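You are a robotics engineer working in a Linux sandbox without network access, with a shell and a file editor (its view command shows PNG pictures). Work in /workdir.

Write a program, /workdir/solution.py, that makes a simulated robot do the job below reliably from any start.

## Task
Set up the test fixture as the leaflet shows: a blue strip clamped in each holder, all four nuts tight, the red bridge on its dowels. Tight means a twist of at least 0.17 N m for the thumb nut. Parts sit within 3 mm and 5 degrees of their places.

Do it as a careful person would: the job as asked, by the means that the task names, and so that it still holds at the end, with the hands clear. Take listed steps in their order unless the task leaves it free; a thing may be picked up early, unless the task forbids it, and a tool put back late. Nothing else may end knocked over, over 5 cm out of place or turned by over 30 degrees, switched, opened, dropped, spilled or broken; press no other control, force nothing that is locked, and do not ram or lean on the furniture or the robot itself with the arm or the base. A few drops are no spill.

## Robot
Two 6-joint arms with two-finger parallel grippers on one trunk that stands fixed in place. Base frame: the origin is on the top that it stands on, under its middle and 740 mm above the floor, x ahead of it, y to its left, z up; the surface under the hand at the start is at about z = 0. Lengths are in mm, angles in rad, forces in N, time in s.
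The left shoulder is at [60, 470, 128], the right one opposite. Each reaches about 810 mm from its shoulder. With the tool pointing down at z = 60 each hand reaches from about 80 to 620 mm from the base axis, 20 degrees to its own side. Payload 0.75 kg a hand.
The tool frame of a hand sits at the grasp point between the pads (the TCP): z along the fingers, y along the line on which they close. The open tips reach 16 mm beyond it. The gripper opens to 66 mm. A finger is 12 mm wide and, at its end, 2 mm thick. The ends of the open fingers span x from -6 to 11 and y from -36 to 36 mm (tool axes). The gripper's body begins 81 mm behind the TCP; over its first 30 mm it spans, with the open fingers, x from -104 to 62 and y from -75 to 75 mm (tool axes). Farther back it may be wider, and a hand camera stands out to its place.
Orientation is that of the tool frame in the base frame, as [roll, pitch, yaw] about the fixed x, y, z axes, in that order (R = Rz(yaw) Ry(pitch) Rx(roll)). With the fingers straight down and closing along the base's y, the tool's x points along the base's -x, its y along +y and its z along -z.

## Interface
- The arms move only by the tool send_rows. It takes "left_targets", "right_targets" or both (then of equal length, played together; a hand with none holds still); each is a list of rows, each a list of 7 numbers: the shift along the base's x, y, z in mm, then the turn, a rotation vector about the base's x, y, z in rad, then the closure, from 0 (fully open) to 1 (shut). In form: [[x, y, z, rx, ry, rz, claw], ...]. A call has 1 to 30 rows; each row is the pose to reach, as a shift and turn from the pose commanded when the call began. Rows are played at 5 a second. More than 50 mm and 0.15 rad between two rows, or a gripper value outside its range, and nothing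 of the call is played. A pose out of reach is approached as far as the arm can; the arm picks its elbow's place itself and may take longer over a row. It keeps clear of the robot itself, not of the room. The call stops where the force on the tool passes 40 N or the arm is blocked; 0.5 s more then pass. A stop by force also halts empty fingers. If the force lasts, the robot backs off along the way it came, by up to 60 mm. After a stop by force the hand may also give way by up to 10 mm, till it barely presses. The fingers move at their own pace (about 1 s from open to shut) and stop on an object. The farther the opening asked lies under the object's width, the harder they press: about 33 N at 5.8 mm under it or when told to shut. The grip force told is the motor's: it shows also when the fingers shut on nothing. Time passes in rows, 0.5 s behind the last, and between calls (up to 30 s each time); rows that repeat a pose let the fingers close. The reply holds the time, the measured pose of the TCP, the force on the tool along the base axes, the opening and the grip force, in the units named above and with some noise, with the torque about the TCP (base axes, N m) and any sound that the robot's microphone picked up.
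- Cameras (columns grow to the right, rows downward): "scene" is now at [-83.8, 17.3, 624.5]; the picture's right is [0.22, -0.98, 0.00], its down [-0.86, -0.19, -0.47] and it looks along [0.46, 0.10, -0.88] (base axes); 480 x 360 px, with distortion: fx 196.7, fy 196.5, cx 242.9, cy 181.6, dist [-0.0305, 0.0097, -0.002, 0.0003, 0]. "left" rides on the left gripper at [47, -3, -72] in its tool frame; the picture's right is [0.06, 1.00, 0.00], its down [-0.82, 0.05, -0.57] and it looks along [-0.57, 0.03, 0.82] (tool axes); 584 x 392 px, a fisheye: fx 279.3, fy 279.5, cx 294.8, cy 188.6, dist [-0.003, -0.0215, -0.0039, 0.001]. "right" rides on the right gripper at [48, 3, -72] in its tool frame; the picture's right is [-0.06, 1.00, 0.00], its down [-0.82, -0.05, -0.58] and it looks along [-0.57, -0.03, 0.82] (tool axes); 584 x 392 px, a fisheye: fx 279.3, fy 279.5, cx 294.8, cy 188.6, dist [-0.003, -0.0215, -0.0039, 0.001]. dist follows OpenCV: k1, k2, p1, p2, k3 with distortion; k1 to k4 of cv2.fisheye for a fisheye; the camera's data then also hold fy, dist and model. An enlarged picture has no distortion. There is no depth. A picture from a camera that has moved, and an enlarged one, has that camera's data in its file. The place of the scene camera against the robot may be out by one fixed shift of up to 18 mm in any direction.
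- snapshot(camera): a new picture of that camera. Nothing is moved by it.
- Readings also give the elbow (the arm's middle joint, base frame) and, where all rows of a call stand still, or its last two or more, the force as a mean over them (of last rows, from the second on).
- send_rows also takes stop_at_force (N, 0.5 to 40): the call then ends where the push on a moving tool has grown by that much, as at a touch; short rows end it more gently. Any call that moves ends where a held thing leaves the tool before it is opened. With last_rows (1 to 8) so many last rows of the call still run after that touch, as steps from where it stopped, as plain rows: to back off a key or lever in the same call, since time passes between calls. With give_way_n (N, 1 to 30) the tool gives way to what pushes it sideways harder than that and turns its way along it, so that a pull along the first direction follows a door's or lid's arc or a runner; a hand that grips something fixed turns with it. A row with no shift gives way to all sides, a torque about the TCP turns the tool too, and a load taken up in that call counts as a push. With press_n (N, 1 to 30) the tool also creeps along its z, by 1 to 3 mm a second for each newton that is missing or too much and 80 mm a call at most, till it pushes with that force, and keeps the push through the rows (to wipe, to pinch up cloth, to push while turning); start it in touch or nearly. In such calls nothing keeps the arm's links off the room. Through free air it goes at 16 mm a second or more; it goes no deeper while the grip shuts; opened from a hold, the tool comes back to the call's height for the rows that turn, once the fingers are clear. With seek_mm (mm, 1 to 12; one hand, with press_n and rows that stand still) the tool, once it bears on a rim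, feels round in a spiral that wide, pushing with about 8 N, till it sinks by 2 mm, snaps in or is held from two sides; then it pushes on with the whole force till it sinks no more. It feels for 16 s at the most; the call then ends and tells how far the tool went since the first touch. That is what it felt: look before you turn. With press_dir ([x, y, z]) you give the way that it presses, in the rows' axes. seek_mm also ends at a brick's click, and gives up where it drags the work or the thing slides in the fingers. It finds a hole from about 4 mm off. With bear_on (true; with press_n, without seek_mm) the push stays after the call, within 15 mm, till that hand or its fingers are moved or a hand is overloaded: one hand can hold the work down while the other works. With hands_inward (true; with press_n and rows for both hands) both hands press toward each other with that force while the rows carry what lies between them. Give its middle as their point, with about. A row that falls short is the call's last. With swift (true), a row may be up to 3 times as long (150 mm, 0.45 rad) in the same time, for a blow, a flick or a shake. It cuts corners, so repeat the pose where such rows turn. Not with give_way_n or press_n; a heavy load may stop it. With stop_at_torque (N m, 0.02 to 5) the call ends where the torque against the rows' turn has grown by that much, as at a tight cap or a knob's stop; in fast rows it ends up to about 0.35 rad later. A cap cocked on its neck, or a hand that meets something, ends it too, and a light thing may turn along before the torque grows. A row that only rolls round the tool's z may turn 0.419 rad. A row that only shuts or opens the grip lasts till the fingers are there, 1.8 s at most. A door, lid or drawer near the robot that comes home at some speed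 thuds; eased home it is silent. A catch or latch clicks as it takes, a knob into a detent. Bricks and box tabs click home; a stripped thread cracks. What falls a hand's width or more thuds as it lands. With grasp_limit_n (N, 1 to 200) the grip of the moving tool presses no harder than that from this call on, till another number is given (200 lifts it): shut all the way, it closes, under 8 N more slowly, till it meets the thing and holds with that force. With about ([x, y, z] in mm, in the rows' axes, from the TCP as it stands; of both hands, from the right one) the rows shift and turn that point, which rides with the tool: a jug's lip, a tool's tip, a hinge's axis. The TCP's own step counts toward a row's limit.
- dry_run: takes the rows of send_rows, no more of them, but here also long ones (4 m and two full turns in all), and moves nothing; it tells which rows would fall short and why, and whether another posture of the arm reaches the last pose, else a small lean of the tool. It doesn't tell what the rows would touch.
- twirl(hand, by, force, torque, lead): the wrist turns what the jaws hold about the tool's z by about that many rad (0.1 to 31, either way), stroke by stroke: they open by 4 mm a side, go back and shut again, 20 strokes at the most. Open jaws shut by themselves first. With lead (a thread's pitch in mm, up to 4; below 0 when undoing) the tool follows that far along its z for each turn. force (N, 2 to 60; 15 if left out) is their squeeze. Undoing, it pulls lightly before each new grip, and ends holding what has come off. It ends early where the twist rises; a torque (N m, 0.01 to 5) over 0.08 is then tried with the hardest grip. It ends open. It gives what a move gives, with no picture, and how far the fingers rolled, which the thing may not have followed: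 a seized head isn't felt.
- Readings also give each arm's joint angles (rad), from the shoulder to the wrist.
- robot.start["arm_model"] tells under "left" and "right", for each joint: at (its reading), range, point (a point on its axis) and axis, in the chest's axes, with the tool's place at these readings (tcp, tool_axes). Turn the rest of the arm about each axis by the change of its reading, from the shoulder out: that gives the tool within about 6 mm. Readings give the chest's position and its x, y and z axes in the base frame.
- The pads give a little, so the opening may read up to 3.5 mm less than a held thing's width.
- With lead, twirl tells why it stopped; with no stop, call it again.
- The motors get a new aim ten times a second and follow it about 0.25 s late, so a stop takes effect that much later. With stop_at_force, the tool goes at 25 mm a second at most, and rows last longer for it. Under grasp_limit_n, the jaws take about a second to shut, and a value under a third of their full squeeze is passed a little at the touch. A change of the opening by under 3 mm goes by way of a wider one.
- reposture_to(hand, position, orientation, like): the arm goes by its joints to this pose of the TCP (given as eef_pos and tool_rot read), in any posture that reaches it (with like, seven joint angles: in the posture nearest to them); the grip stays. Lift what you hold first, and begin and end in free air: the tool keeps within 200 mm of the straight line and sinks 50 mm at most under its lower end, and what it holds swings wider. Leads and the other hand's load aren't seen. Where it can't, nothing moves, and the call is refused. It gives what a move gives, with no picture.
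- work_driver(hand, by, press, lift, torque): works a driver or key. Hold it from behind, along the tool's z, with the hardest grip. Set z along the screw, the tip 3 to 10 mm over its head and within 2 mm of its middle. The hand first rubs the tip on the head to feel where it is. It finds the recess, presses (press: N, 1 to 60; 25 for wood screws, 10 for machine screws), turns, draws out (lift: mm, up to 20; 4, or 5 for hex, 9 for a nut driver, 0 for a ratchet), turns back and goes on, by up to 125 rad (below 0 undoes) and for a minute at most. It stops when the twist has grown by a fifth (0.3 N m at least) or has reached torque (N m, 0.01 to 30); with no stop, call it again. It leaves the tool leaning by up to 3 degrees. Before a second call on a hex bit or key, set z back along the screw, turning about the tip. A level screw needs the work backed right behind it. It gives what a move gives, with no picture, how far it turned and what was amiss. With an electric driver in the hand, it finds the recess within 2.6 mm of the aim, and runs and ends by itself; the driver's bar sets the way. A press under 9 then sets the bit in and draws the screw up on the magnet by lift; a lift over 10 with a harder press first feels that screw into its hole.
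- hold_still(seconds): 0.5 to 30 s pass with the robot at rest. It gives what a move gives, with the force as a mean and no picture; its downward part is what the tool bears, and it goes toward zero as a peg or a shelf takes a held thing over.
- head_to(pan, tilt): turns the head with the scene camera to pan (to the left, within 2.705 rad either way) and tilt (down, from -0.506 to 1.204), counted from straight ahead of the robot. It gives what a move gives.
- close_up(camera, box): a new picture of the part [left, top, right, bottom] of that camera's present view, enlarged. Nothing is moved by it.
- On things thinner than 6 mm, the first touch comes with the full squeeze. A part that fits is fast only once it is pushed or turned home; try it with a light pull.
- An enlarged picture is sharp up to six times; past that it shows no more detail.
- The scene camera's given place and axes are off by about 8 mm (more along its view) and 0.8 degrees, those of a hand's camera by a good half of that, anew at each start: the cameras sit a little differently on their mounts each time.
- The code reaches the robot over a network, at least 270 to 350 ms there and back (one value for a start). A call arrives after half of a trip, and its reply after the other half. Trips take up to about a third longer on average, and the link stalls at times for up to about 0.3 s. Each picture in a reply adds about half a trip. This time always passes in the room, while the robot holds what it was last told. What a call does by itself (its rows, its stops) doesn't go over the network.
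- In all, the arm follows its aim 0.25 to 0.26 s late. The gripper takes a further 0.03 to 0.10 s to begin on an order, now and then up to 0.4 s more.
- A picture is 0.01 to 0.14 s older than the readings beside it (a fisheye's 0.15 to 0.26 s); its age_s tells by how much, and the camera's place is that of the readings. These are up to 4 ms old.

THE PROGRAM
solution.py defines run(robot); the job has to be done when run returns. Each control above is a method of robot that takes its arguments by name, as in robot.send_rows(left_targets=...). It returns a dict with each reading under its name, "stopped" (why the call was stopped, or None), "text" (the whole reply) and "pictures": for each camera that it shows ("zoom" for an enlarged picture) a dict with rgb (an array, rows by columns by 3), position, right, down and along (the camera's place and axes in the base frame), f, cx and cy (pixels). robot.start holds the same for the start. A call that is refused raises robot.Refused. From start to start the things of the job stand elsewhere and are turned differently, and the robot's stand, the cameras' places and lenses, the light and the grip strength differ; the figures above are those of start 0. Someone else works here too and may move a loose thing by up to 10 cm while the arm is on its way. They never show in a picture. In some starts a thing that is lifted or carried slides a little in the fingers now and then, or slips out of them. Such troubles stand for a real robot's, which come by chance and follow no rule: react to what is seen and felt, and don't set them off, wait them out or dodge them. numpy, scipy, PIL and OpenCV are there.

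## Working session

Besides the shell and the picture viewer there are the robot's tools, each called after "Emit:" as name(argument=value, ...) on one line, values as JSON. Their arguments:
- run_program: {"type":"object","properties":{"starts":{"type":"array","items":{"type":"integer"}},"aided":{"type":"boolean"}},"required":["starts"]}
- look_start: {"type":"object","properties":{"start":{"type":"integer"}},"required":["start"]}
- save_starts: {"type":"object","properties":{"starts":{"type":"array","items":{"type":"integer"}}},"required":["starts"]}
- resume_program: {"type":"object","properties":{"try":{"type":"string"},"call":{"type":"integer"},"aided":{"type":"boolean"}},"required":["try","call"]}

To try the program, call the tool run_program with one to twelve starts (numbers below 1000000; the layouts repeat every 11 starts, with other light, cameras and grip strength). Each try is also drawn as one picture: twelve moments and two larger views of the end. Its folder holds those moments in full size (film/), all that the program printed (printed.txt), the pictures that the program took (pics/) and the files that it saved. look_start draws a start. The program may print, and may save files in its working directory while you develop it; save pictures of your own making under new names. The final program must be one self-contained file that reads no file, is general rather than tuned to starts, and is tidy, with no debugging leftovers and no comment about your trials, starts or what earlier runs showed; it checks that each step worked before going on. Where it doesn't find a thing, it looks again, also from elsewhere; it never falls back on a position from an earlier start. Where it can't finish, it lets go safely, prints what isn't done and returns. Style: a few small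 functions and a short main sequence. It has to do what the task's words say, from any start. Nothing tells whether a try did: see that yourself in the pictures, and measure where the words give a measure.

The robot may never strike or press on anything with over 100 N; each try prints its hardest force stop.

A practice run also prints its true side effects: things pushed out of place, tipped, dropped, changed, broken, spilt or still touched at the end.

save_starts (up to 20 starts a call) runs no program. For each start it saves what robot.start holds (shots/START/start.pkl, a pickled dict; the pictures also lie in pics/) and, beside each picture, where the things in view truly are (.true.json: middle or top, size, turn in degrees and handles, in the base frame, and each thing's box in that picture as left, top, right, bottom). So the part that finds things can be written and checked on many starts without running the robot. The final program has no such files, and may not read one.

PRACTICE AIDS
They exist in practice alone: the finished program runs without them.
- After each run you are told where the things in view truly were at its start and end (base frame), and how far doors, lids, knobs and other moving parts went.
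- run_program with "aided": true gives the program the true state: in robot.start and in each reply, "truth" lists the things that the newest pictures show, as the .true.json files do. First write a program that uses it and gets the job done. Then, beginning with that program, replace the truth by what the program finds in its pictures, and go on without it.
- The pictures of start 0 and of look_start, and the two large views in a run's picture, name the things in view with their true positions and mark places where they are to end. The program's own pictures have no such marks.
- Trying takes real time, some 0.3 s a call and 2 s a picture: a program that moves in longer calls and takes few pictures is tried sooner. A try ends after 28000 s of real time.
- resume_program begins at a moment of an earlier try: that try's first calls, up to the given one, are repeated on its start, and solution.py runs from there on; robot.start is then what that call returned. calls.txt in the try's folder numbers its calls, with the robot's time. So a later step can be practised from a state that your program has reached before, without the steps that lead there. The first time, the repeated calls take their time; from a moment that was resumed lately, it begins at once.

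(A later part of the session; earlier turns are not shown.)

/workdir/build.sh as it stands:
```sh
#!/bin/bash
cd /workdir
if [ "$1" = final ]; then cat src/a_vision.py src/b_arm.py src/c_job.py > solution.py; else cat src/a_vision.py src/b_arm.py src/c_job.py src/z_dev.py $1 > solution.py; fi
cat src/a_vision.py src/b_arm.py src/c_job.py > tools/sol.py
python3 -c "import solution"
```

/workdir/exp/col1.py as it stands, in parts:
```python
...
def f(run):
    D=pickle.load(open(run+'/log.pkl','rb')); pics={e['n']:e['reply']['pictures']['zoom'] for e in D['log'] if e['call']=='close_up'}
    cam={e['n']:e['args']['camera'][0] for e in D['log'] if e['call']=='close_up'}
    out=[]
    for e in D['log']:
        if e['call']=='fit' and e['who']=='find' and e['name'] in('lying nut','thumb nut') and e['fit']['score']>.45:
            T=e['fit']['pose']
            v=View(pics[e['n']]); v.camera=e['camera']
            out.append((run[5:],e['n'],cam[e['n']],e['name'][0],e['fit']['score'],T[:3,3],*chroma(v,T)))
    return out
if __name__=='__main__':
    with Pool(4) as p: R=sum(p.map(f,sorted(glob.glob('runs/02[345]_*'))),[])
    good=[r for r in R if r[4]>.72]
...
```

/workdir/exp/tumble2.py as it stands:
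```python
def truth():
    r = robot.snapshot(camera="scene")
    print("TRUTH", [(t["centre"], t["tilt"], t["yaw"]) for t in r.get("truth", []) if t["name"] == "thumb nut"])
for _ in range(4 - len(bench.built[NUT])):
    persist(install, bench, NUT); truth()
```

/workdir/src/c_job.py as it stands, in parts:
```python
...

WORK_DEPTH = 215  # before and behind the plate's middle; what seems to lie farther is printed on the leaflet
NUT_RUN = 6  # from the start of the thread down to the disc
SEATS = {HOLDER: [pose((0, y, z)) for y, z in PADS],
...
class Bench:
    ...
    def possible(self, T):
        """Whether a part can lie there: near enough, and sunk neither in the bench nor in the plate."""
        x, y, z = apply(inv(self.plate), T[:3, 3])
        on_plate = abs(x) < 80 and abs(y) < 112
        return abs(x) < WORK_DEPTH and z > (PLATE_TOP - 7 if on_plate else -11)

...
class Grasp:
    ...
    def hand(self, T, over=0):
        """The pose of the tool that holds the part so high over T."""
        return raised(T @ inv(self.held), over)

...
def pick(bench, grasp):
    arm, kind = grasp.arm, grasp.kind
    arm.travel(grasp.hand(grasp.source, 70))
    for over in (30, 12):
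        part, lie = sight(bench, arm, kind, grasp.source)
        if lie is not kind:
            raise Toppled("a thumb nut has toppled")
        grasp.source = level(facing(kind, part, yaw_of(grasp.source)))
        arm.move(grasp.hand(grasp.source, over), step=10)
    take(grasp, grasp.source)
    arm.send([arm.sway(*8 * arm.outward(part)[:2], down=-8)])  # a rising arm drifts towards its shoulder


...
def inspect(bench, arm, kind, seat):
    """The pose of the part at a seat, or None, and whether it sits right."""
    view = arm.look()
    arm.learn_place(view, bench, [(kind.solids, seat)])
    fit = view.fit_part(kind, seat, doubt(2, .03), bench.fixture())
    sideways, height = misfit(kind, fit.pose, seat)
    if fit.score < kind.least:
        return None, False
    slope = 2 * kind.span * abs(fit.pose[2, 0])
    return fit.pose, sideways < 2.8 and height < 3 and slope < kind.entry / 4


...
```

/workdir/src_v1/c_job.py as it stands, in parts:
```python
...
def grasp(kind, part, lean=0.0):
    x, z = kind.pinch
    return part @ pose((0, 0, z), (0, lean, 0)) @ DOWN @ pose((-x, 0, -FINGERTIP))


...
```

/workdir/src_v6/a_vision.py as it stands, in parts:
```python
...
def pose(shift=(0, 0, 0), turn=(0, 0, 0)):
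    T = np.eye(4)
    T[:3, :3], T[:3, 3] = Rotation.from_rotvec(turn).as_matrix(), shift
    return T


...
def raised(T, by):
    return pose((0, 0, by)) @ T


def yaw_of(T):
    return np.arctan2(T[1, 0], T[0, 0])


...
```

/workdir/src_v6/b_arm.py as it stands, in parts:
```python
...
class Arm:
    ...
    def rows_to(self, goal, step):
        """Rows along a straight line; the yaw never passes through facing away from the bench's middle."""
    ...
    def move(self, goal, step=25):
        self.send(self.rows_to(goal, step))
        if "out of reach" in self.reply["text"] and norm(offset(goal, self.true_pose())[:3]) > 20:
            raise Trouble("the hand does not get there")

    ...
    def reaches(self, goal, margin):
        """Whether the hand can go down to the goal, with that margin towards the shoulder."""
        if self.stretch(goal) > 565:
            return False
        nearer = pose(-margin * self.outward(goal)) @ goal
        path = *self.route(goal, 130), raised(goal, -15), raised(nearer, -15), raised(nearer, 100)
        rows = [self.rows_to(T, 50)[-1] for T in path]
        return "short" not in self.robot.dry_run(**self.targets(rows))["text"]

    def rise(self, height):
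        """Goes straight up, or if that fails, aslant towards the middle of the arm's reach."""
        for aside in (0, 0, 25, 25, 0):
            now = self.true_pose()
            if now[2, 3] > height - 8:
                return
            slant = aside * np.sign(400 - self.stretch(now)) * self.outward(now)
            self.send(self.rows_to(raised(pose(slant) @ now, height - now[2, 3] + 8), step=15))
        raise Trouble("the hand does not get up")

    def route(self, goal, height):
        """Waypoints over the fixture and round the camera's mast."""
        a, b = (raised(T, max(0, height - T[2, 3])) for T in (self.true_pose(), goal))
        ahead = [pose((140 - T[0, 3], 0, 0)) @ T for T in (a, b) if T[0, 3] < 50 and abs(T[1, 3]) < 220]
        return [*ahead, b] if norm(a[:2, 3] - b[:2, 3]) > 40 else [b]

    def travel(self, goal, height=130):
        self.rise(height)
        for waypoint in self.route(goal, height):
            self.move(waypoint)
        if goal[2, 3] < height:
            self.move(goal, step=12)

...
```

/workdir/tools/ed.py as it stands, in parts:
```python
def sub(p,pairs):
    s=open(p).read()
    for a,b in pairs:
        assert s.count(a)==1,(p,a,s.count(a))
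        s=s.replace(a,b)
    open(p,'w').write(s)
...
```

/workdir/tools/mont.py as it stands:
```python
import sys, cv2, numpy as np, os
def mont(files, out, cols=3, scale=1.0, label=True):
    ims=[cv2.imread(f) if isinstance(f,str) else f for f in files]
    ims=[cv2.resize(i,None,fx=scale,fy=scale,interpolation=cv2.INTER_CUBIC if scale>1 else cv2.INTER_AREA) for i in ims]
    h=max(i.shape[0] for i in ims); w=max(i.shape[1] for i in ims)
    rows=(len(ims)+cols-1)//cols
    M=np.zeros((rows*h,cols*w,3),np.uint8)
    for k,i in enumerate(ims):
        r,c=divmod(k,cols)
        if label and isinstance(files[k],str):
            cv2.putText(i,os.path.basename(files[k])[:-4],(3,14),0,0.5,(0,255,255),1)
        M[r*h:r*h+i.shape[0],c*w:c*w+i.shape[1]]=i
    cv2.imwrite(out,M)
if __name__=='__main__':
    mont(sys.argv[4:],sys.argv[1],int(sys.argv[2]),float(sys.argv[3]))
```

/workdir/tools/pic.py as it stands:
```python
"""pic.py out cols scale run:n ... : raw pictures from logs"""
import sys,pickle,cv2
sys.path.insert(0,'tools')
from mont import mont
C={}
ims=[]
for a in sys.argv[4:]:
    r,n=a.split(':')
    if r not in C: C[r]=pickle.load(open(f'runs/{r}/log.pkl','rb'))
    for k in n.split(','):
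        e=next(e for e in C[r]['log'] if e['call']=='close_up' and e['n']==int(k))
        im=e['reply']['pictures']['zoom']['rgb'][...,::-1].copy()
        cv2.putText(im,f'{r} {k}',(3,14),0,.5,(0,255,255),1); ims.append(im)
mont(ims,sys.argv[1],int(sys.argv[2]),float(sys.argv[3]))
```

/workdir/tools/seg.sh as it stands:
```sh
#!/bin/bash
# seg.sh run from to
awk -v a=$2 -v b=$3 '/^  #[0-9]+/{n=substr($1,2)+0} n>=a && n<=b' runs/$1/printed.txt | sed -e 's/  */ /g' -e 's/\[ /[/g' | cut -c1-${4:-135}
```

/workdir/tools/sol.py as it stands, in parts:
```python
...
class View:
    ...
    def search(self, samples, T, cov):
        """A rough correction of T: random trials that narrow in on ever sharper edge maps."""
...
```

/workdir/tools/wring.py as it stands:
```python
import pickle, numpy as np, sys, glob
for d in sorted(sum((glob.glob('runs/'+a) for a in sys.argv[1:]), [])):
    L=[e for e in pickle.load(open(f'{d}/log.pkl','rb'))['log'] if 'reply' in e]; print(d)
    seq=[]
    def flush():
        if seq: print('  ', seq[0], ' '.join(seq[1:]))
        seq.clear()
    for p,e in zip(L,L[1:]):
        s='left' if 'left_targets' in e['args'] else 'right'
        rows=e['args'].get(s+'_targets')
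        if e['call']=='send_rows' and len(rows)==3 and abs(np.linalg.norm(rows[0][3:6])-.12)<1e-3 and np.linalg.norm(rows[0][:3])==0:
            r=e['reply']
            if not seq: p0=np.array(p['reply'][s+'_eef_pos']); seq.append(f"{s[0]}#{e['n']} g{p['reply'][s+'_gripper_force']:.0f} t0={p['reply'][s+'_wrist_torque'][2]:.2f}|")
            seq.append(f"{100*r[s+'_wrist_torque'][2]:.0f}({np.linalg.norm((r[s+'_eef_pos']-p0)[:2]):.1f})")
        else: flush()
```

```bash
cd /workdir && tools/seg.sh 028_start98 783 1012 150 | grep "ident\|TROU\|#78[0-9] " | cut -c1-125 | awk '!/ident/ || $5>0.47' | head -50; python3 tools/pic.py tmp/m.png 2 1 028_start98:793,794 2>&1 | tail -1;  tools/seg.sh 028_start98 789 800 100 | grep close_up
```

```text
 #783 close_up right
 ident thumb nut score 0.86 at [56.13 -322.77 7.34] 0
 #784 t1159 move r [1.3 1.1 -17.2] -> [56.1 -316.2 38.2] [0.1 11.4 91.3] F [-0.7, 1.0, 4.6] 0.06 gap 37.6 
 #785 t1160 step_down r [-0. -0.4 -5.9] -> [56.1 -315.5 32.8] [0. 11.5 91.2] F [-1.0, 1.6, 5.3] 0.07 gap 37.6 
 #786 t1162 step_down r [-0.1 -0.8 -4.7] -> [56.1 -316. 27. ] [0.1 11.5 90.8] F [0.7, 0.9, 5.0] 0.09 gap 37.6 
 #787 t1163 grip r [0. 0. 0.] -> [55.9 -316.3 26.9] [-0. 11.6 90.3] F [-0.5, 1.9, 5.6] 0.08 gap 23.4 
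 #788 t1165 pick r [-0.2 7.4 6.5] -> [56.2 -315. 30.7] [0.1 10.6 90.4] F [-1.5, 0.3, -6.9] -0.05 gap 23.5 
 #789 t1167 rise r [-1.7 -0.8 108.3] -> [55.8 -311.2 135.2] [0.2 10.2 90.7] F [0.3, 0.7, 4.0] 0.03 gap 0.0 stopped in row 9 (
TROUBLE #789 stopped in row 9 (right hand): the held thing left the tool; the commanded pose is now the measured one
 ident thumb nut score 0.49 at [347.53 204.22 3.65] 0
 ident thumb nut score 0.61 at [-65.69 -263.54 3.91] 0
 ident thumb nut score 0.48 at [345.18 196.22 -3.04] 0
 ident thumb nut score 0.48 at [307.82 208.45 46.88] 0
 ident thumb nut score 0.63 at [96.6 9.88 2.23] 0
 ident lying nut score 0.68 at [445.57 295.21 76.23] -180
 ident upturned nut score 0.80 at [-64.33 -265.84 4.57] 0
 ident upturned nut score 0.80 at [-61.11 -265.93 9.59] 0
 ident upturned nut score 0.76 at [-67.06 -265.99 2.73] 0
 ident upturned nut score 0.76 at [-67.13 -265.88 2.35] 0
 ident upturned nut score 0.76 at [-66.87 -266.17 3.52] 0
 ident upturned nut score 0.76 at [-67.28 -265.68 1.57] 0
TROUBLE #814 the thumb nut is not where it was
 ident thumb nut score 0.50 at [347.51 204.26 3.67] 0
 ident thumb nut score 0.61 at [-65.69 -263.54 3.92] 0
 ident thumb nut score 0.48 at [346.31 194.76 -3.99] 0
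 ident thumb nut score 0.65 at [96.7 6.48 2.89] 0
 ident thumb nut score 0.51 at [88.9 31.91 42.55] 0
TROUBLE #835 the thumb nut is not where it was
 ident thumb nut score 0.50 at [347.54 204.22 3.65] 0
 ident thumb nut score 0.61 at [-65.68 -263.55 3.89] 0
 ident thumb nut score 0.48 at [308.12 208.45 46.89] 0
 ident thumb nut score 0.63 at [95.95 5.69 2.72] 0
 ident thumb nut score 0.62 at [93.61 117.88 6.54] 0
 ident lying nut score 0.68 at [446.5 295.21 76.3 ] -180
 ident upturned nut score 0.78 at [-65.76 -265.69 2.81] 0
 ident upturned nut score 0.77 at [-63.49 -265.69 5.84] 0
 ident lying nut score 0.59 at [-44.64 -264.39 25.41] -5
 ident thumb nut score 0.55 at [-61.57 -270.88 16.83] 0
 ident upturned nut score 0.71 at [-67.05 -266.26 2.55] 0
 ident upturned nut score 0.71 at [-67.12 -266.19 2.35] 0
 ident upturned nut score 0.70 at [-66.91 -266.39 2.98] 0
 ident upturned nut score 0.71 at [-67.2 -266.04 1.96] 0
TROUBLE #862 the thumb nut is not where it was
 ident thumb nut score 0.49 at [347.54 204.23 3.67] 0
 ident thumb nut score 0.61 at [-65.69 -263.55 3.9 ] 0
 ident thumb nut score 0.48 at [307.48 208.39 47.1 ] 0
 ident thumb nut score 0.62 at [96. 4.96 2.37] 0
 ident lying nut score 0.68 at [446.73 295.4 76.08] -179
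 ident upturned nut score 0.79 at [-64.56 -265.48 4.45] 0
 ident upturned nut score 0.78 at [-61.71 -265.55 8.87] 0
 #793 close_up scene
 #794 close_up scene
 #795 close_up scene
 #797 close_up left
 #800 close_up left
```

```bash
cd /workdir && python3 - <<'EOF'
import glob,re,json
for r in sorted(glob.glob('runs/02[58]_*')):
    on=False; buf=[]
    for l in open(r+'/printed.txt'):
        if l.startswith('====='): on=l.strip().endswith('install strip'); buf=[]
        if not on: continue
        if '> come_down' in l or '> lower' in l: buf.append(re.search(r'\[(.*?)\]',l)[1].split())
        if 'fit inspect strip' in l:
            d=re.search(r' d \[(.*?)\]',l)[1].split()
            f=lambda v:' '.join(f'{float(v[i]):5.1f}' for i in (0,1,2,4))
            bad=abs(float(d[4]))>1.08 or abs(float(d[2]))>3
            if bad or abs(float(d[4]))>.5 or float(d[2])>.5: print(r[5:],'aim',f(buf[-2]),'| low',f(buf[-1]),'| seen',f(d),'BAD' if bad else '')
import pickle
for s in (1,2,8):
    for f in glob.glob(f'shots/{s}/pics/*.true.json')[:3]:
        print(s,[(t['name'],t.get('centre')) for t in json.load(open(f)) if 'leaf' in t['name']] if isinstance(json.load(open(f)),list) else '')
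EOF
grep -l "" runs/*_start1/film.png runs/*_start8/film.png 2>/dev/null | head -2
```

```text
025_start80 aim  -0.1   0.1   0.5   1.2 | low   0.3   0.4  -0.5   1.1 | seen  -0.5   0.2   0.9   0.0 
025_start81 aim  -0.1  -0.3   0.5   0.2 | low   0.1   0.7   0.1   0.3 | seen  -0.4   0.5   0.6  -0.0 
025_start82 aim  -0.1  -0.2  -0.1   0.5 | low  -0.1   0.6   0.0   0.5 | seen  -0.3   0.8   0.9  -0.2 
025_start83 aim  -0.0  -0.3  -0.4   0.2 | low   0.1   0.6   1.0   0.3 | seen  -0.4   0.8   0.8  -0.1 
025_start83 aim   0.1  -0.1   0.7  -0.1 | low  -0.4   0.8   0.5   0.1 | seen  -0.2   0.1   1.2  -0.3 
025_start84 aim   0.3   0.2  -0.3   0.1 | low   0.4  -0.4   0.1   0.1 | seen   0.1  -0.2   0.7  -0.2 
025_start84 aim  -0.2   0.1  -0.4   0.3 | low  -0.2   0.8   1.6  -0.2 | seen  -1.5   0.3   1.6   1.0 
025_start85 aim  -0.2  -0.2  -1.7  -0.3 | low  -0.3  -0.9  -0.1  -0.3 | seen  -0.3  -0.7   0.6  -0.2 
025_start85 aim  -0.1  -0.2   0.1  -0.1 | low  -0.3  -0.5   0.2  -0.1 | seen   0.4  -0.5   0.9  -0.3 
025_start86 aim  -0.0  -0.2  -0.5   0.4 | low   0.1  -0.5   0.1   0.4 | seen   0.1  -0.5   0.8  -0.1 
025_start87 aim  -0.3   0.2  -1.6   0.2 | low   0.4  -0.8  -0.2   0.0 | seen  -0.3  -0.3   0.6   0.0 
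025_start88 aim   0.1  -0.1  -0.8   0.0 | low   0.3  -0.2   0.8  -0.3 | seen  -0.6  -0.1   1.1   1.4 BAD
025_start88 aim  -0.1  -0.0   0.5   0.8 | low  -0.7   0.5   0.9   0.9 | seen  -1.0   0.6   1.0   1.7 BAD
025_start88 aim   0.1   0.3  -1.2   0.1 | low   1.4  -0.0   0.9  -0.0 | seen   1.1  -0.2   1.4  -1.1 
025_start89 aim  -0.2  -0.2  -0.9   0.7 | low   0.1   0.1   0.3   0.6 | seen  -0.2  -0.6   1.2  -0.3 
025_start89 aim  -0.1   0.0  -0.6   0.9 | low   0.3   0.2  -0.0   0.8 | seen   0.2   0.9   1.2   0.1 
025_start90 aim   0.4  -0.3  -1.2  -0.2 | low  -0.6  -0.5   0.9  -0.1 | seen  -0.6  -0.6   0.6  -0.2 
025_start90 aim   0.1  -0.3   0.4   0.3 | low  -0.1  -0.6   0.5   0.4 | seen   0.0  -0.6   0.9  -0.3 
025_start91 aim  -0.1  -0.2  -4.0  -0.3 | low   0.5   0.1  -1.1  -0.4 | seen   0.4  -0.8   0.5  -0.4 
028_start108 aim   0.0   0.5  -0.2  -0.6 | low   0.8  -0.5   0.8  -0.7 | seen   0.9  -0.4   1.3  -1.4 BAD
028_start108 aim  -0.3  -0.3   0.8  -0.3 | low  -0.1  -0.4  -0.2  -0.3 | seen  -0.3  -0.3   0.0  -0.5 
028_start108 aim   0.4   0.1  -0.1  -0.3 | low   0.6   0.2   1.3  -0.4 | seen   0.7   0.7   0.7  -0.2 
028_start119 aim  -0.0  -0.1   0.5   0.3 | low   0.2   0.2   0.3   0.3 | seen  -0.4   0.8   0.8  -0.1 
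028_start119 aim   0.4   0.1  -0.1  -0.1 | low   0.1   0.6  -0.3  -0.1 | seen   0.1   0.5   0.7  -0.5 
028_start93 aim  -0.3  -0.4  -3.8   0.6 | low  -0.2  -0.2  -0.2   0.6 | seen  -0.7   0.3   0.6   0.1 
028_start93 aim  -0.4   0.2  -2.4   0.2 | low  -0.5   0.3   0.3   0.1 | seen  -0.4   0.1   0.7  -0.1 
028_start98 aim   0.5  -0.2  -0.8   0.3 | low   0.4  -0.2   0.3   0.2 | seen   0.2   0.1   0.9  -0.3 
028_start98 aim  -0.4  -0.2  -0.9   0.1 | low  -0.8   1.1   0.7   0.1 | seen  -1.8   0.6   1.1   1.4 BAD
028_start98 aim  -0.1   0.5  -0.7   1.0 | low  -0.2   0.6   1.0   1.0 | seen  -0.9   0.3   1.1   1.3 BAD
028_start98 aim   0.1   1.0  -3.2  -0.8 | low  -0.3   0.5   1.0  -0.8 | seen  -0.8   0.4   1.1   1.4 BAD
028_start99 aim   0.2  -0.3  -3.9  -0.4 | low   0.4  -0.2   0.1  -0.4 | seen  -0.2  -0.4   1.0  -0.1 
028_start99 aim   0.4   0.1  -1.1  -0.1 | low  -0.3   0.5   0.2   0.2 | seen  -0.5   0.5   0.5  -0.2 
1 
1 
1 
2 
2 
2 
8 
8 
8 
runs/004_start1/film.png
runs/006_start1/film.png
```

```bash
cd /workdir && python3 tools/mont.py tmp/m.png 3 1 shots/1/pics/000_scene.png shots/8/pics/000_scene.png shots/10/pics/000_scene.png
```

```text
(no output)
```

View /workdir/tmp/m.png

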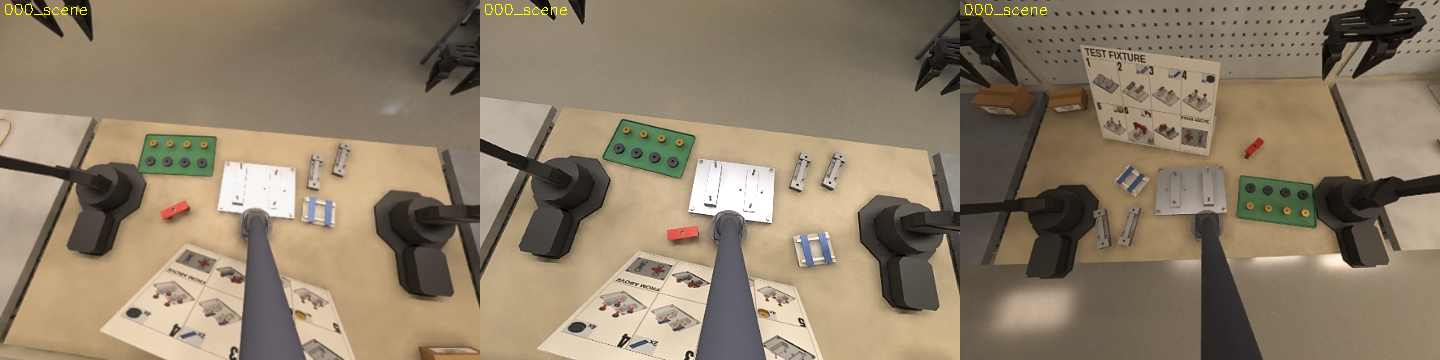

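```bash
cd /workdir && python3 - <<'EOF'
import glob,re,numpy as np
from collections import defaultdict
np.set_printoptions(precision=2,suppress=True,linewidth=200)
D=defaultdict(list)
for r in sorted(glob.glob('runs/02[58]_*')+glob.glob('runs/01[89]_*')):
    for l in open(r+'/printed.txt'):
        if l.startswith('====='): t='tighten' in l
        m=re.search(r'fit inspect (.*) score (\S+) .* d \[(.*?)\]',l)
        if m: D[m[1]+('T' if t else '')].append([float(m[2]),*map(float,m[3].split())])
for k,v in D.items():
    v=np.array(v); print(k,len(v),'score',np.sort(v[:,0])[:3],'slope',np.sort(abs(v[:,5]))[-(16 if k=='strip' else 4):],'z',np.sort(v[:,3])[[0,1,-3,-2,-1]],'side',np.sort(np.hypot(v[:,1],v[:,2]))[-3:])
EOF
python3 tools/wring.py '028_start99' | sed 's/([0-9.]*)//g' | cut -c1-70 | sed -n '8,24p'; tools/seg.sh 028_start97 503 512 170 | cut -c1-150 | grep -v "fit\|dry"; grep -h "pick r" runs/028_start{86,97,108,119}/printed.txt | awk -F'[][]' '{split($6,a," "); if (a[2]>17) print}' | cut -c1-110
```

```text
strip holder 88 score [0.67 0.69 0.69] slope [0.8  0.85 0.91 0.97] z [-1.28 -1.19  0.6   0.61  0.62] side [1.45 1.46 1.53]
strip 99 score [0.99 1.   1.  ] slope [0.48 0.49 0.54 1.02 1.05 1.1  1.25 1.32 1.35 1.36 1.37 1.44 1.56 1.57 1.6  1.66] z [-0.3  -0.26  1.61  1.8   1.89] side [1.54 1.92 2.78]
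clamp disc 175 score [0.61 0.64 0.64] slope [1.19 1.23 1.5  4.44] z [-1.42 -1.36  1.91  2.12  2.14] side [1.76 1.8  2.17]
thumb nut 170 score [0.63 0.66 0.66] slope [1.21 1.25 1.3  3.03] z [-2.05 -1.62  1.47  1.96  2.28] side [1.5  1.56 1.59]
thumb nutT 162 score [0.61 0.63 0.64] slope [1.78 1.92 1.93 2.33] z [-0.93 -0.75  1.57  1.61  1.68] side [1.23 1.28 1.47]
bridge 40 score [0.9  0.92 0.92] slope [0.26 0.28 0.31 0.33] z [-0.37 -0.29  0.28  0.28  0.29] side [0.92 0.95 1.3 ]
   r#815 g33 t0=0.02| 25 21 18 14 35 42 27 24 13
   r#837 g33 t0=-0.04| 29 50 44 29 34 8 40 23 30
   r#858 g33 t0=0.02| 10 32 34 26 15 20 45 32 25
   r#912 g33 t0=-0.02| 1 4 9 -1 7 10 10 8 12
   r#933 g32 t0=0.05| 9 10 8 1 6 3 11 9 10
   r#956 g33 t0=-0.03| -1 3 8 0 8 8 7 2 10
   r#977 g32 t0=0.04| 5 4 0 4 1 3 -2 2 7
   r#999 g33 t0=0.03| 2 1 10 2 -2 7 8 9 9
   r#1020 g33 t0=-0.05| 3 4 3 1 1 4 3 5 4
   r#1042 g33 t0=-0.01| 2 4 5 2 5 8 2 3 6
   r#1065 g34 t0=0.01| 9 3 5 9 10 5 7 9 9
   r#1109 g33 t0=0.00| -1 6 7 4 6 3 3 6 5
   r#1133 g33 t0=0.00| 1 4 0 4 12 10 23 24 31
   r#1155 g33 t0=0.03| 20 12 29 40 37 35 22 12 37
   r#1176 g33 t0=-0.01| 37 31 12 16 31 40 25 9 20
 #506 t640 move r [-127.1 -337.4 -6.1] -> [51.5 -330.7 139.2] [0. 18.3 93.3] F [0.6, 7.1, 1.3] 0.02 gap 47.9 
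 #507 t642 move r [-0. -2.8 -46.8] -> [51.7 -336.1 104.3] [-0.1 19.6 93.4] F [0.4, 1.1, 4.7] 0.01 gap 47.9 right hand out of reach, approached as far 
 #508 close_up right
 ident clamp disc score 0.77 at [53.16 -341.19 3.94] 0
 #509 t644 move r [1. 3.1 -51.6] -> [51.7 -336.3 104. ] [-0.1 19.6 93.4] F [-0.4, 0.0, 4.6] 0.0 gap 47.9 right hand out of reach, approached as far as
TROUBLE #509 the hand does not get there
 #510 t645 grip r [0. 0. 0.] -> [51.8 -336.4 103.8] [-0.1 19.6 93.4] F [-0.4, 0.9, 3.8] -0.02 gap 47.9 
 #511 t647 move r [-0. 0. 54.8] -> [51.5 -337.6 154. ] [-0.1 20.7 93.4] F [0.3, -0.4, -6.8] 0.02 gap 47.9 
===== #511 t647 install clamp disc
 #512 t650 move r [207.8 -60. 66.3] -> [255.7 -398.3 219.1] [-0.1 0.2 23.4] F [-6.6, -0.9, -4.4] 0.01 gap 47.9 
  #454 t648 pick r [-0.9  7.3  5.4] -> [  46.3 -346.9   26.6] [ 0.1 19.3 81.1] F [0.6, 0.0, -7.0] 0.06 gap 33.
  #672 t725 pick r [-0.4  7.4  5.4] -> [  55.  -330.1   25.8] [ 0.5 19.1 76.6] F [0.6, 1.8, -7.1] 0.08 gap 32.
  #451 t637 pick r [-1.1  7.3  5.3] -> [  39.6 -324.8   21.9] [ 0.5 20.  81.6] F [1.5, -1.4, -7.3] 0.07 gap 33
  #524 t700 pick r [0.5 7.4 5.2] -> [  68.9 -342.3   22.4] [-0.4 19.  85.5] F [-0.1, 2.4, -5.0] 0.07 gap 33.1 
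```

```bash
cd /workdir && for p in "86 370 454" "97 511 672" "108 370 451" "119 440 524"; do set -- $p; tools/seg.sh 028_start$1 $2 $3 250 | grep "dry \|grip\|out of reach" | sed -e 's/.*out of reach.*/ BLOCKED/' -e 's/right hand would fall short: //' -e 's/the arm would meet the robot.s body/BODY/' -e 's/ and 0.0 rad.*//' -e 's/every row is in reach/OK/' -e 's/ t[0-9]* grip.*/ GRIP/' -e 's/dry //' -e 's/row [0-9, ]*(row /r/' -e 's/: BODY; short by /:/' -e 's/.0 mm//' -e 's/ #[0-9]* //' | tr '\n' ' ' | sed 's/GRIP/\n/g' | grep -v "^ *$" | rev | cut -c1-90 | rev; echo; echo --; done
```

```text
--

--

--

--bash: rev: command not found
bash: rev: command not found
bash: rev: command not found
bash: rev: command not found
bash: rev: command not found
bash: rev: command not found
bash: rev: command not found
bash: rev: command not found
```

```bash
cd /workdir && for p in "86 370 454" "97 511 672" "108 370 451" "119 440 524"; do set -- $p; tools/seg.sh 028_start$1 $2 $3 250 | grep "dry \|grip\|out of reach" | sed -e 's/.*out of reach.*/ BLOCKED/' -e 's/right hand would fall short: //' -e 's/the arm would meet the robot.s body/BODY/' -e 's/ and 0.0 rad.*//' -e 's/every row is in reach/OK/' -e 's/ t[0-9]* grip.*/ GRIP/' -e 's/dry //' -e 's/row [0-9, ]*(row /r/' -e 's/: BODY; short by /:/' -e 's/.0 mm//' -e 's/ #[0-9]* //' | tr '\n' ' ' | sed 's/GRIP/\n/g' | grep -v "^ *$" | awk '{print substr($0,length($0)-70)}'; echo --; done
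```

```text
r2:66 OK r3:7 r2:14 r2:82 r2:83 r4:96 OK r4:115 r3:6 r2:81 r2:84 r4:98 
 r2:15 OK r2:78 r2:94 r2:89 r2:88 r2:72 OK r4:115 r2:20 r2:88 r2:87 OK 
--
r2:90 OK r2:94 r2:98 r2:95 r3:8 r3:6 OK r2:92 r2:97 r2:95 r4:99 r4:113 
2:91 OK r2:95 r2:98 r2:96 r3:4 r4:108 OK r2:93 r2:99 r2:97 r4:87 r4:99 
2:91 OK r2:95 r2:99 r2:96 r4:79 r2:44 OK r2:93 r2:99 r2:97 r4:61 r4:85 
r2:53 r2:31 OK r2:109 r2:101 r2:97 r2:94 r2:91 OK r2:95 r2:99 r2:96 OK 
--
 r2:62 OK r3:7 r2:8 r2:78 r2:81 r4:107 OK r3:4 r3:4 r2:78 r2:81 r4:101 
4 r3:7 OK r2:76 r2:89 r2:87 r2:83 r2:68 OK r4:114 r2:13 r2:84 r2:85 OK 
--
r2:76 r2:80 r2:78 r2:5 OK r4:110 r2:74 r2:80 r2:78 r4:115 
:89 OK r4:98 r2:80 r2:84 r2:83 r2:12 OK r4:97 r2:80 r2:84 r2:82 r4:109 
 r4:113 r2:84 r2:87 r2:85 r2:41 OK r2:73 r2:93 r2:88 r2:85 r2:90 OK OK 
--
```

```bash
cd /workdir && cat > /tmp/e.py <<'EOF'
from ed import *
sub('src/a_vision.py', [
('''def yaw_of(T):''', '''def withdrawn(tool, by):
    return tool @ pose((0, 0, -by))


def yaw_of(T):'''),
])
sub('src/b_arm.py', [
('''        path = *self.route(goal, 130), raised(goal, -15), raised(nearer, -15), raised(nearer, 100)
        rows = [self.rows_to(T, 50)[-1] for T in path]
''', '''        way_in, way_out = ([withdrawn(T, 70), T, raised(T, -15)] for T in (goal, nearer))
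        rows = [self.rows_to(T, 50)[-1] for T in self.route(goal, 130) + way_in + way_out[::-1]]
'''),
('''        for aside in (0, 0, 25, 25, 0):
''', '''        for aside in (0, 0, 20, 0, 20, 0, 0):
'''),
('''raised(pose(slant) @ now, height - now[2, 3] + 8), step=15))''', '''raised(pose(slant) @ now, aside or height - now[2, 3] + 8), step=15))'''),
])
sub('src/c_job.py', [
('''WORK_DEPTH = 215  # before and behind the plate's middle; what seems to lie farther is printed on the leaflet
''', '''FRONT, BACK = -300, 215  # from the plate's middle; what seems to lie farther back is printed on the leaflet
'''),
("return abs(x) < WORK_DEPTH and", "return FRONT < x < BACK and"),
("    arm.travel(grasp.hand(grasp.source, 70))\n", "    arm.travel(withdrawn(grasp.hand(grasp.source), 70))\n"),
("        arm.move(grasp.hand(grasp.source, over), step=10)\n", "        arm.move(withdrawn(grasp.hand(grasp.source), distance), step=10)\n"),
("    for over in (30, 12):\n", "    for distance in (30, 12):\n"),
("slope < kind.entry / 4", "slope < kind.entry / 5.5"),
])
EOF
PYTHONPATH=tools python3 /tmp/e.py && python3 tools/resume.py 028_start98 791 exp/tumble2.py; grep -n "===== #79" runs/028_start98/printed.txt; sed -n '789,794p' runs/028_start98/calls.txt | cut -c1-100
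```

```text
1206:===== #791 t1171 install thumb nut
789 1167.3 s send_rows
790 1169.0 s send_rows
791 1171.4 s send_rows
792 1174.5 s send_rows
793 1174.8 s close_up
794 1175.5 s close_up
```

Emit:
resume_program(try="028_start98", call=791, aided=true)

```text
start 98: the program ran to its end; ended at 1420 s after 170 calls; force stops 0; side effects: none; picture: runs/029_start98/film.png
truly, at the start (base frame, mm): strip holder middle [15.0, 249.0, 11.0], turned -102.0 degrees; test strip middle [187.0, 279.0, 21.0], turned -126.0 degrees; clamp disc middle [129.0, -156.0, 9.0], turned -100.0 degrees; clamp disc middle [119.0, -215.0, 9.0], turned -100.0 degrees; strip holder middle [7.0, 337.0, 11.0], turned -75.0 degrees; test strip middle [158.0, 239.0, 21.0], turned -126.0 degrees; clamp disc middle [109.0, -274.0, 9.0], turned -100.0 degrees; clamp disc middle [99.0, -333.0, 9.0], turned -100.0 degrees; shadow bridge middle [276.0, -182.0, 23.0], turned -47.0 degrees; thumb nut middle [64.0, -145.0, 12.0], turned -100.0 degrees; thumb nut middle [54.0, -204.0, 12.0], turned -100.0 degrees; thumb nut middle [44.0, -263.0, 12.0], turned -100.0 degrees; thumb nut middle [34.0, -322.0, 12.0], turned -100.0 degrees; strip carton middle [540.0, 560.0, 23.0], turned -83.0 degrees; leaflet middle [403.0, 166.0, 133.0], turned -103.0 degrees; strip rest middle [172.0, 259.0, 10.0], turned -126.0 degrees
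truly, at the end (base frame, mm): strip holder middle [130.0, -8.0, 55.0], turned -89.0 degrees; test strip middle [129.0, 103.0, 40.0], turned -90.0 degrees; clamp disc middle [80.0, 103.0, 46.0], turned -83.0 degrees; strip holder middle [130.0, 103.0, 33.0], turned -90.0 degrees; test strip middle [131.0, -8.0, 62.0], turned -89.0 degrees; clamp disc middle [180.0, -7.0, 68.0], turned -95.0 degrees; clamp disc middle [81.0, -8.0, 68.0], turned -82.0 degrees; shadow bridge middle [276.0, -182.0, 23.0], turned -47.0 degrees; thumb nut middle [80.0, 102.0, 64.0], turned -102.0 degrees; thumb nut middle [180.0, -8.0, 86.0], turned -115.0 degrees; thumb nut middle [80.0, -8.0, 86.0], turned -71.0 degrees; clamp tray middle [82.0, -237.0, 5.0], turned -100.0 degrees; strip rest middle [172.0, 259.0, 10.0], turned -125.0 degrees; leaflet middle [403.0, 166.0, 133.0], turned -103.0 degrees; strip carton middle [540.0, 560.0, 23.0], turned -83.0 degrees
```

```bash
cd /workdir; grep "=====\|TROUBLE\|TRUTH\|ident.*nut\|> lower\|END\|Error" runs/029_start98/printed.txt | cut -c1-170 | head -60
```

```text
===== #0 t0 install thumb nut
    ident thumb nut score 0.50 at [347.52 204.26   3.68] 0
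    ident thumb nut score 0.61 at [ -65.7  -263.54    3.92] 0
    ident upturned nut score 0.75 at [ -66.96 -266.34    3.33] 0
TROUBLE #9 a thumb nut has toppled
    ident upturned nut score 0.78 at [ -68.36 -264.34    0.42] 0
  > lower 8 calls [ 0.69 -2.93 -0.21 -0.82 -0.12 -0.28]
    ident upturned nut score 0.82 at [  75.82 -206.37    7.07] 0
  > lower 10 calls [-2.29  4.37  1.6   0.61  1.29 -0.96]
    ident lying nut score 0.62 at [  75.3  -197.77    4.8 ] 143
  > lower 11 calls [-3.42  3.68 -0.72  0.95  1.25 -0.76]
    ident thumb nut score 0.85 at [  76.53 -205.5     6.78] 0
===== #131 t1357 install thumb nut
    ident thumb nut score 0.49 at [347.53 204.23   3.66] 0
    ident thumb nut score 0.72 at [  77.92 -206.11    4.71] 0
    ident thumb nut score 0.85 at [  76.74 -205.58    6.5 ] 0
    ident thumb nut score 0.92 at [  76.89 -205.24    5.89] 0
  > lower 5 calls [-0.26  0.39 -0.63 -0.99  0.11 -0.15]
TRUTH [([80.0, 102.0, 64.0], 0, -102.0), ([180.0, -8.0, 86.0], 0, -115.0), ([80.0, -8.0, 86.0], 0, -71.0)]
END 170 calls 25.512307578 s cpu
```

```bash
cd /workdir && ./build.sh && sed -e "s#runs/02\[345\]_\*#runs/0[12][5689]_*#" -e "s/e\['who'\]=='find'/e['who'] in ('find','<genexpr>')/" -e '/seen=\[\]/,$d' exp/col1.py > exp/col2.py && cat >> exp/col2.py <<'EOF'
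    print([(r[0],r[1],round(r[6],3)) for r in sorted(good,key=lambda r:r[6])[:8]])
EOF
sed -i "s#sorted(glob.glob('runs/0\[12\]\[5689\]_\*'))#[g[:-8] for g in sorted(glob.glob('runs/0[12][5689]_*/log.pkl'))]#" exp/col2.py; timeout 550 python3 exp/col2.py
```

```text
s 339 [[0.15 0.16 0.18 0.2  0.22]
 [0.15 0.16 0.18 0.19 0.22]]
lr 1733 [[0.02 0.06 0.15 0.19 0.26]
 [0.01 0.07 0.16 0.19 0.25]]
[('016_start54', 461, np.float64(0.017)), ('019_start66', 550, np.float64(0.022)), ('019_start66', 476, np.float64(0.023)), ('019_start66', 515, np.float64(0.025)), ('016_start50', 402, np.float64(0.036)), ('016_start50', 476, np.float64(0.036)), ('016_start56', 387, np.float64(0.037)), ('016_start53', 627, np.float64(0.037))]
```

```bash
cd /workdir && python3 tools/pic.py tmp/m.png 4 0.55 016_start54:461 019_start66:550,476 016_start50:402
```

```text
(no output)
```

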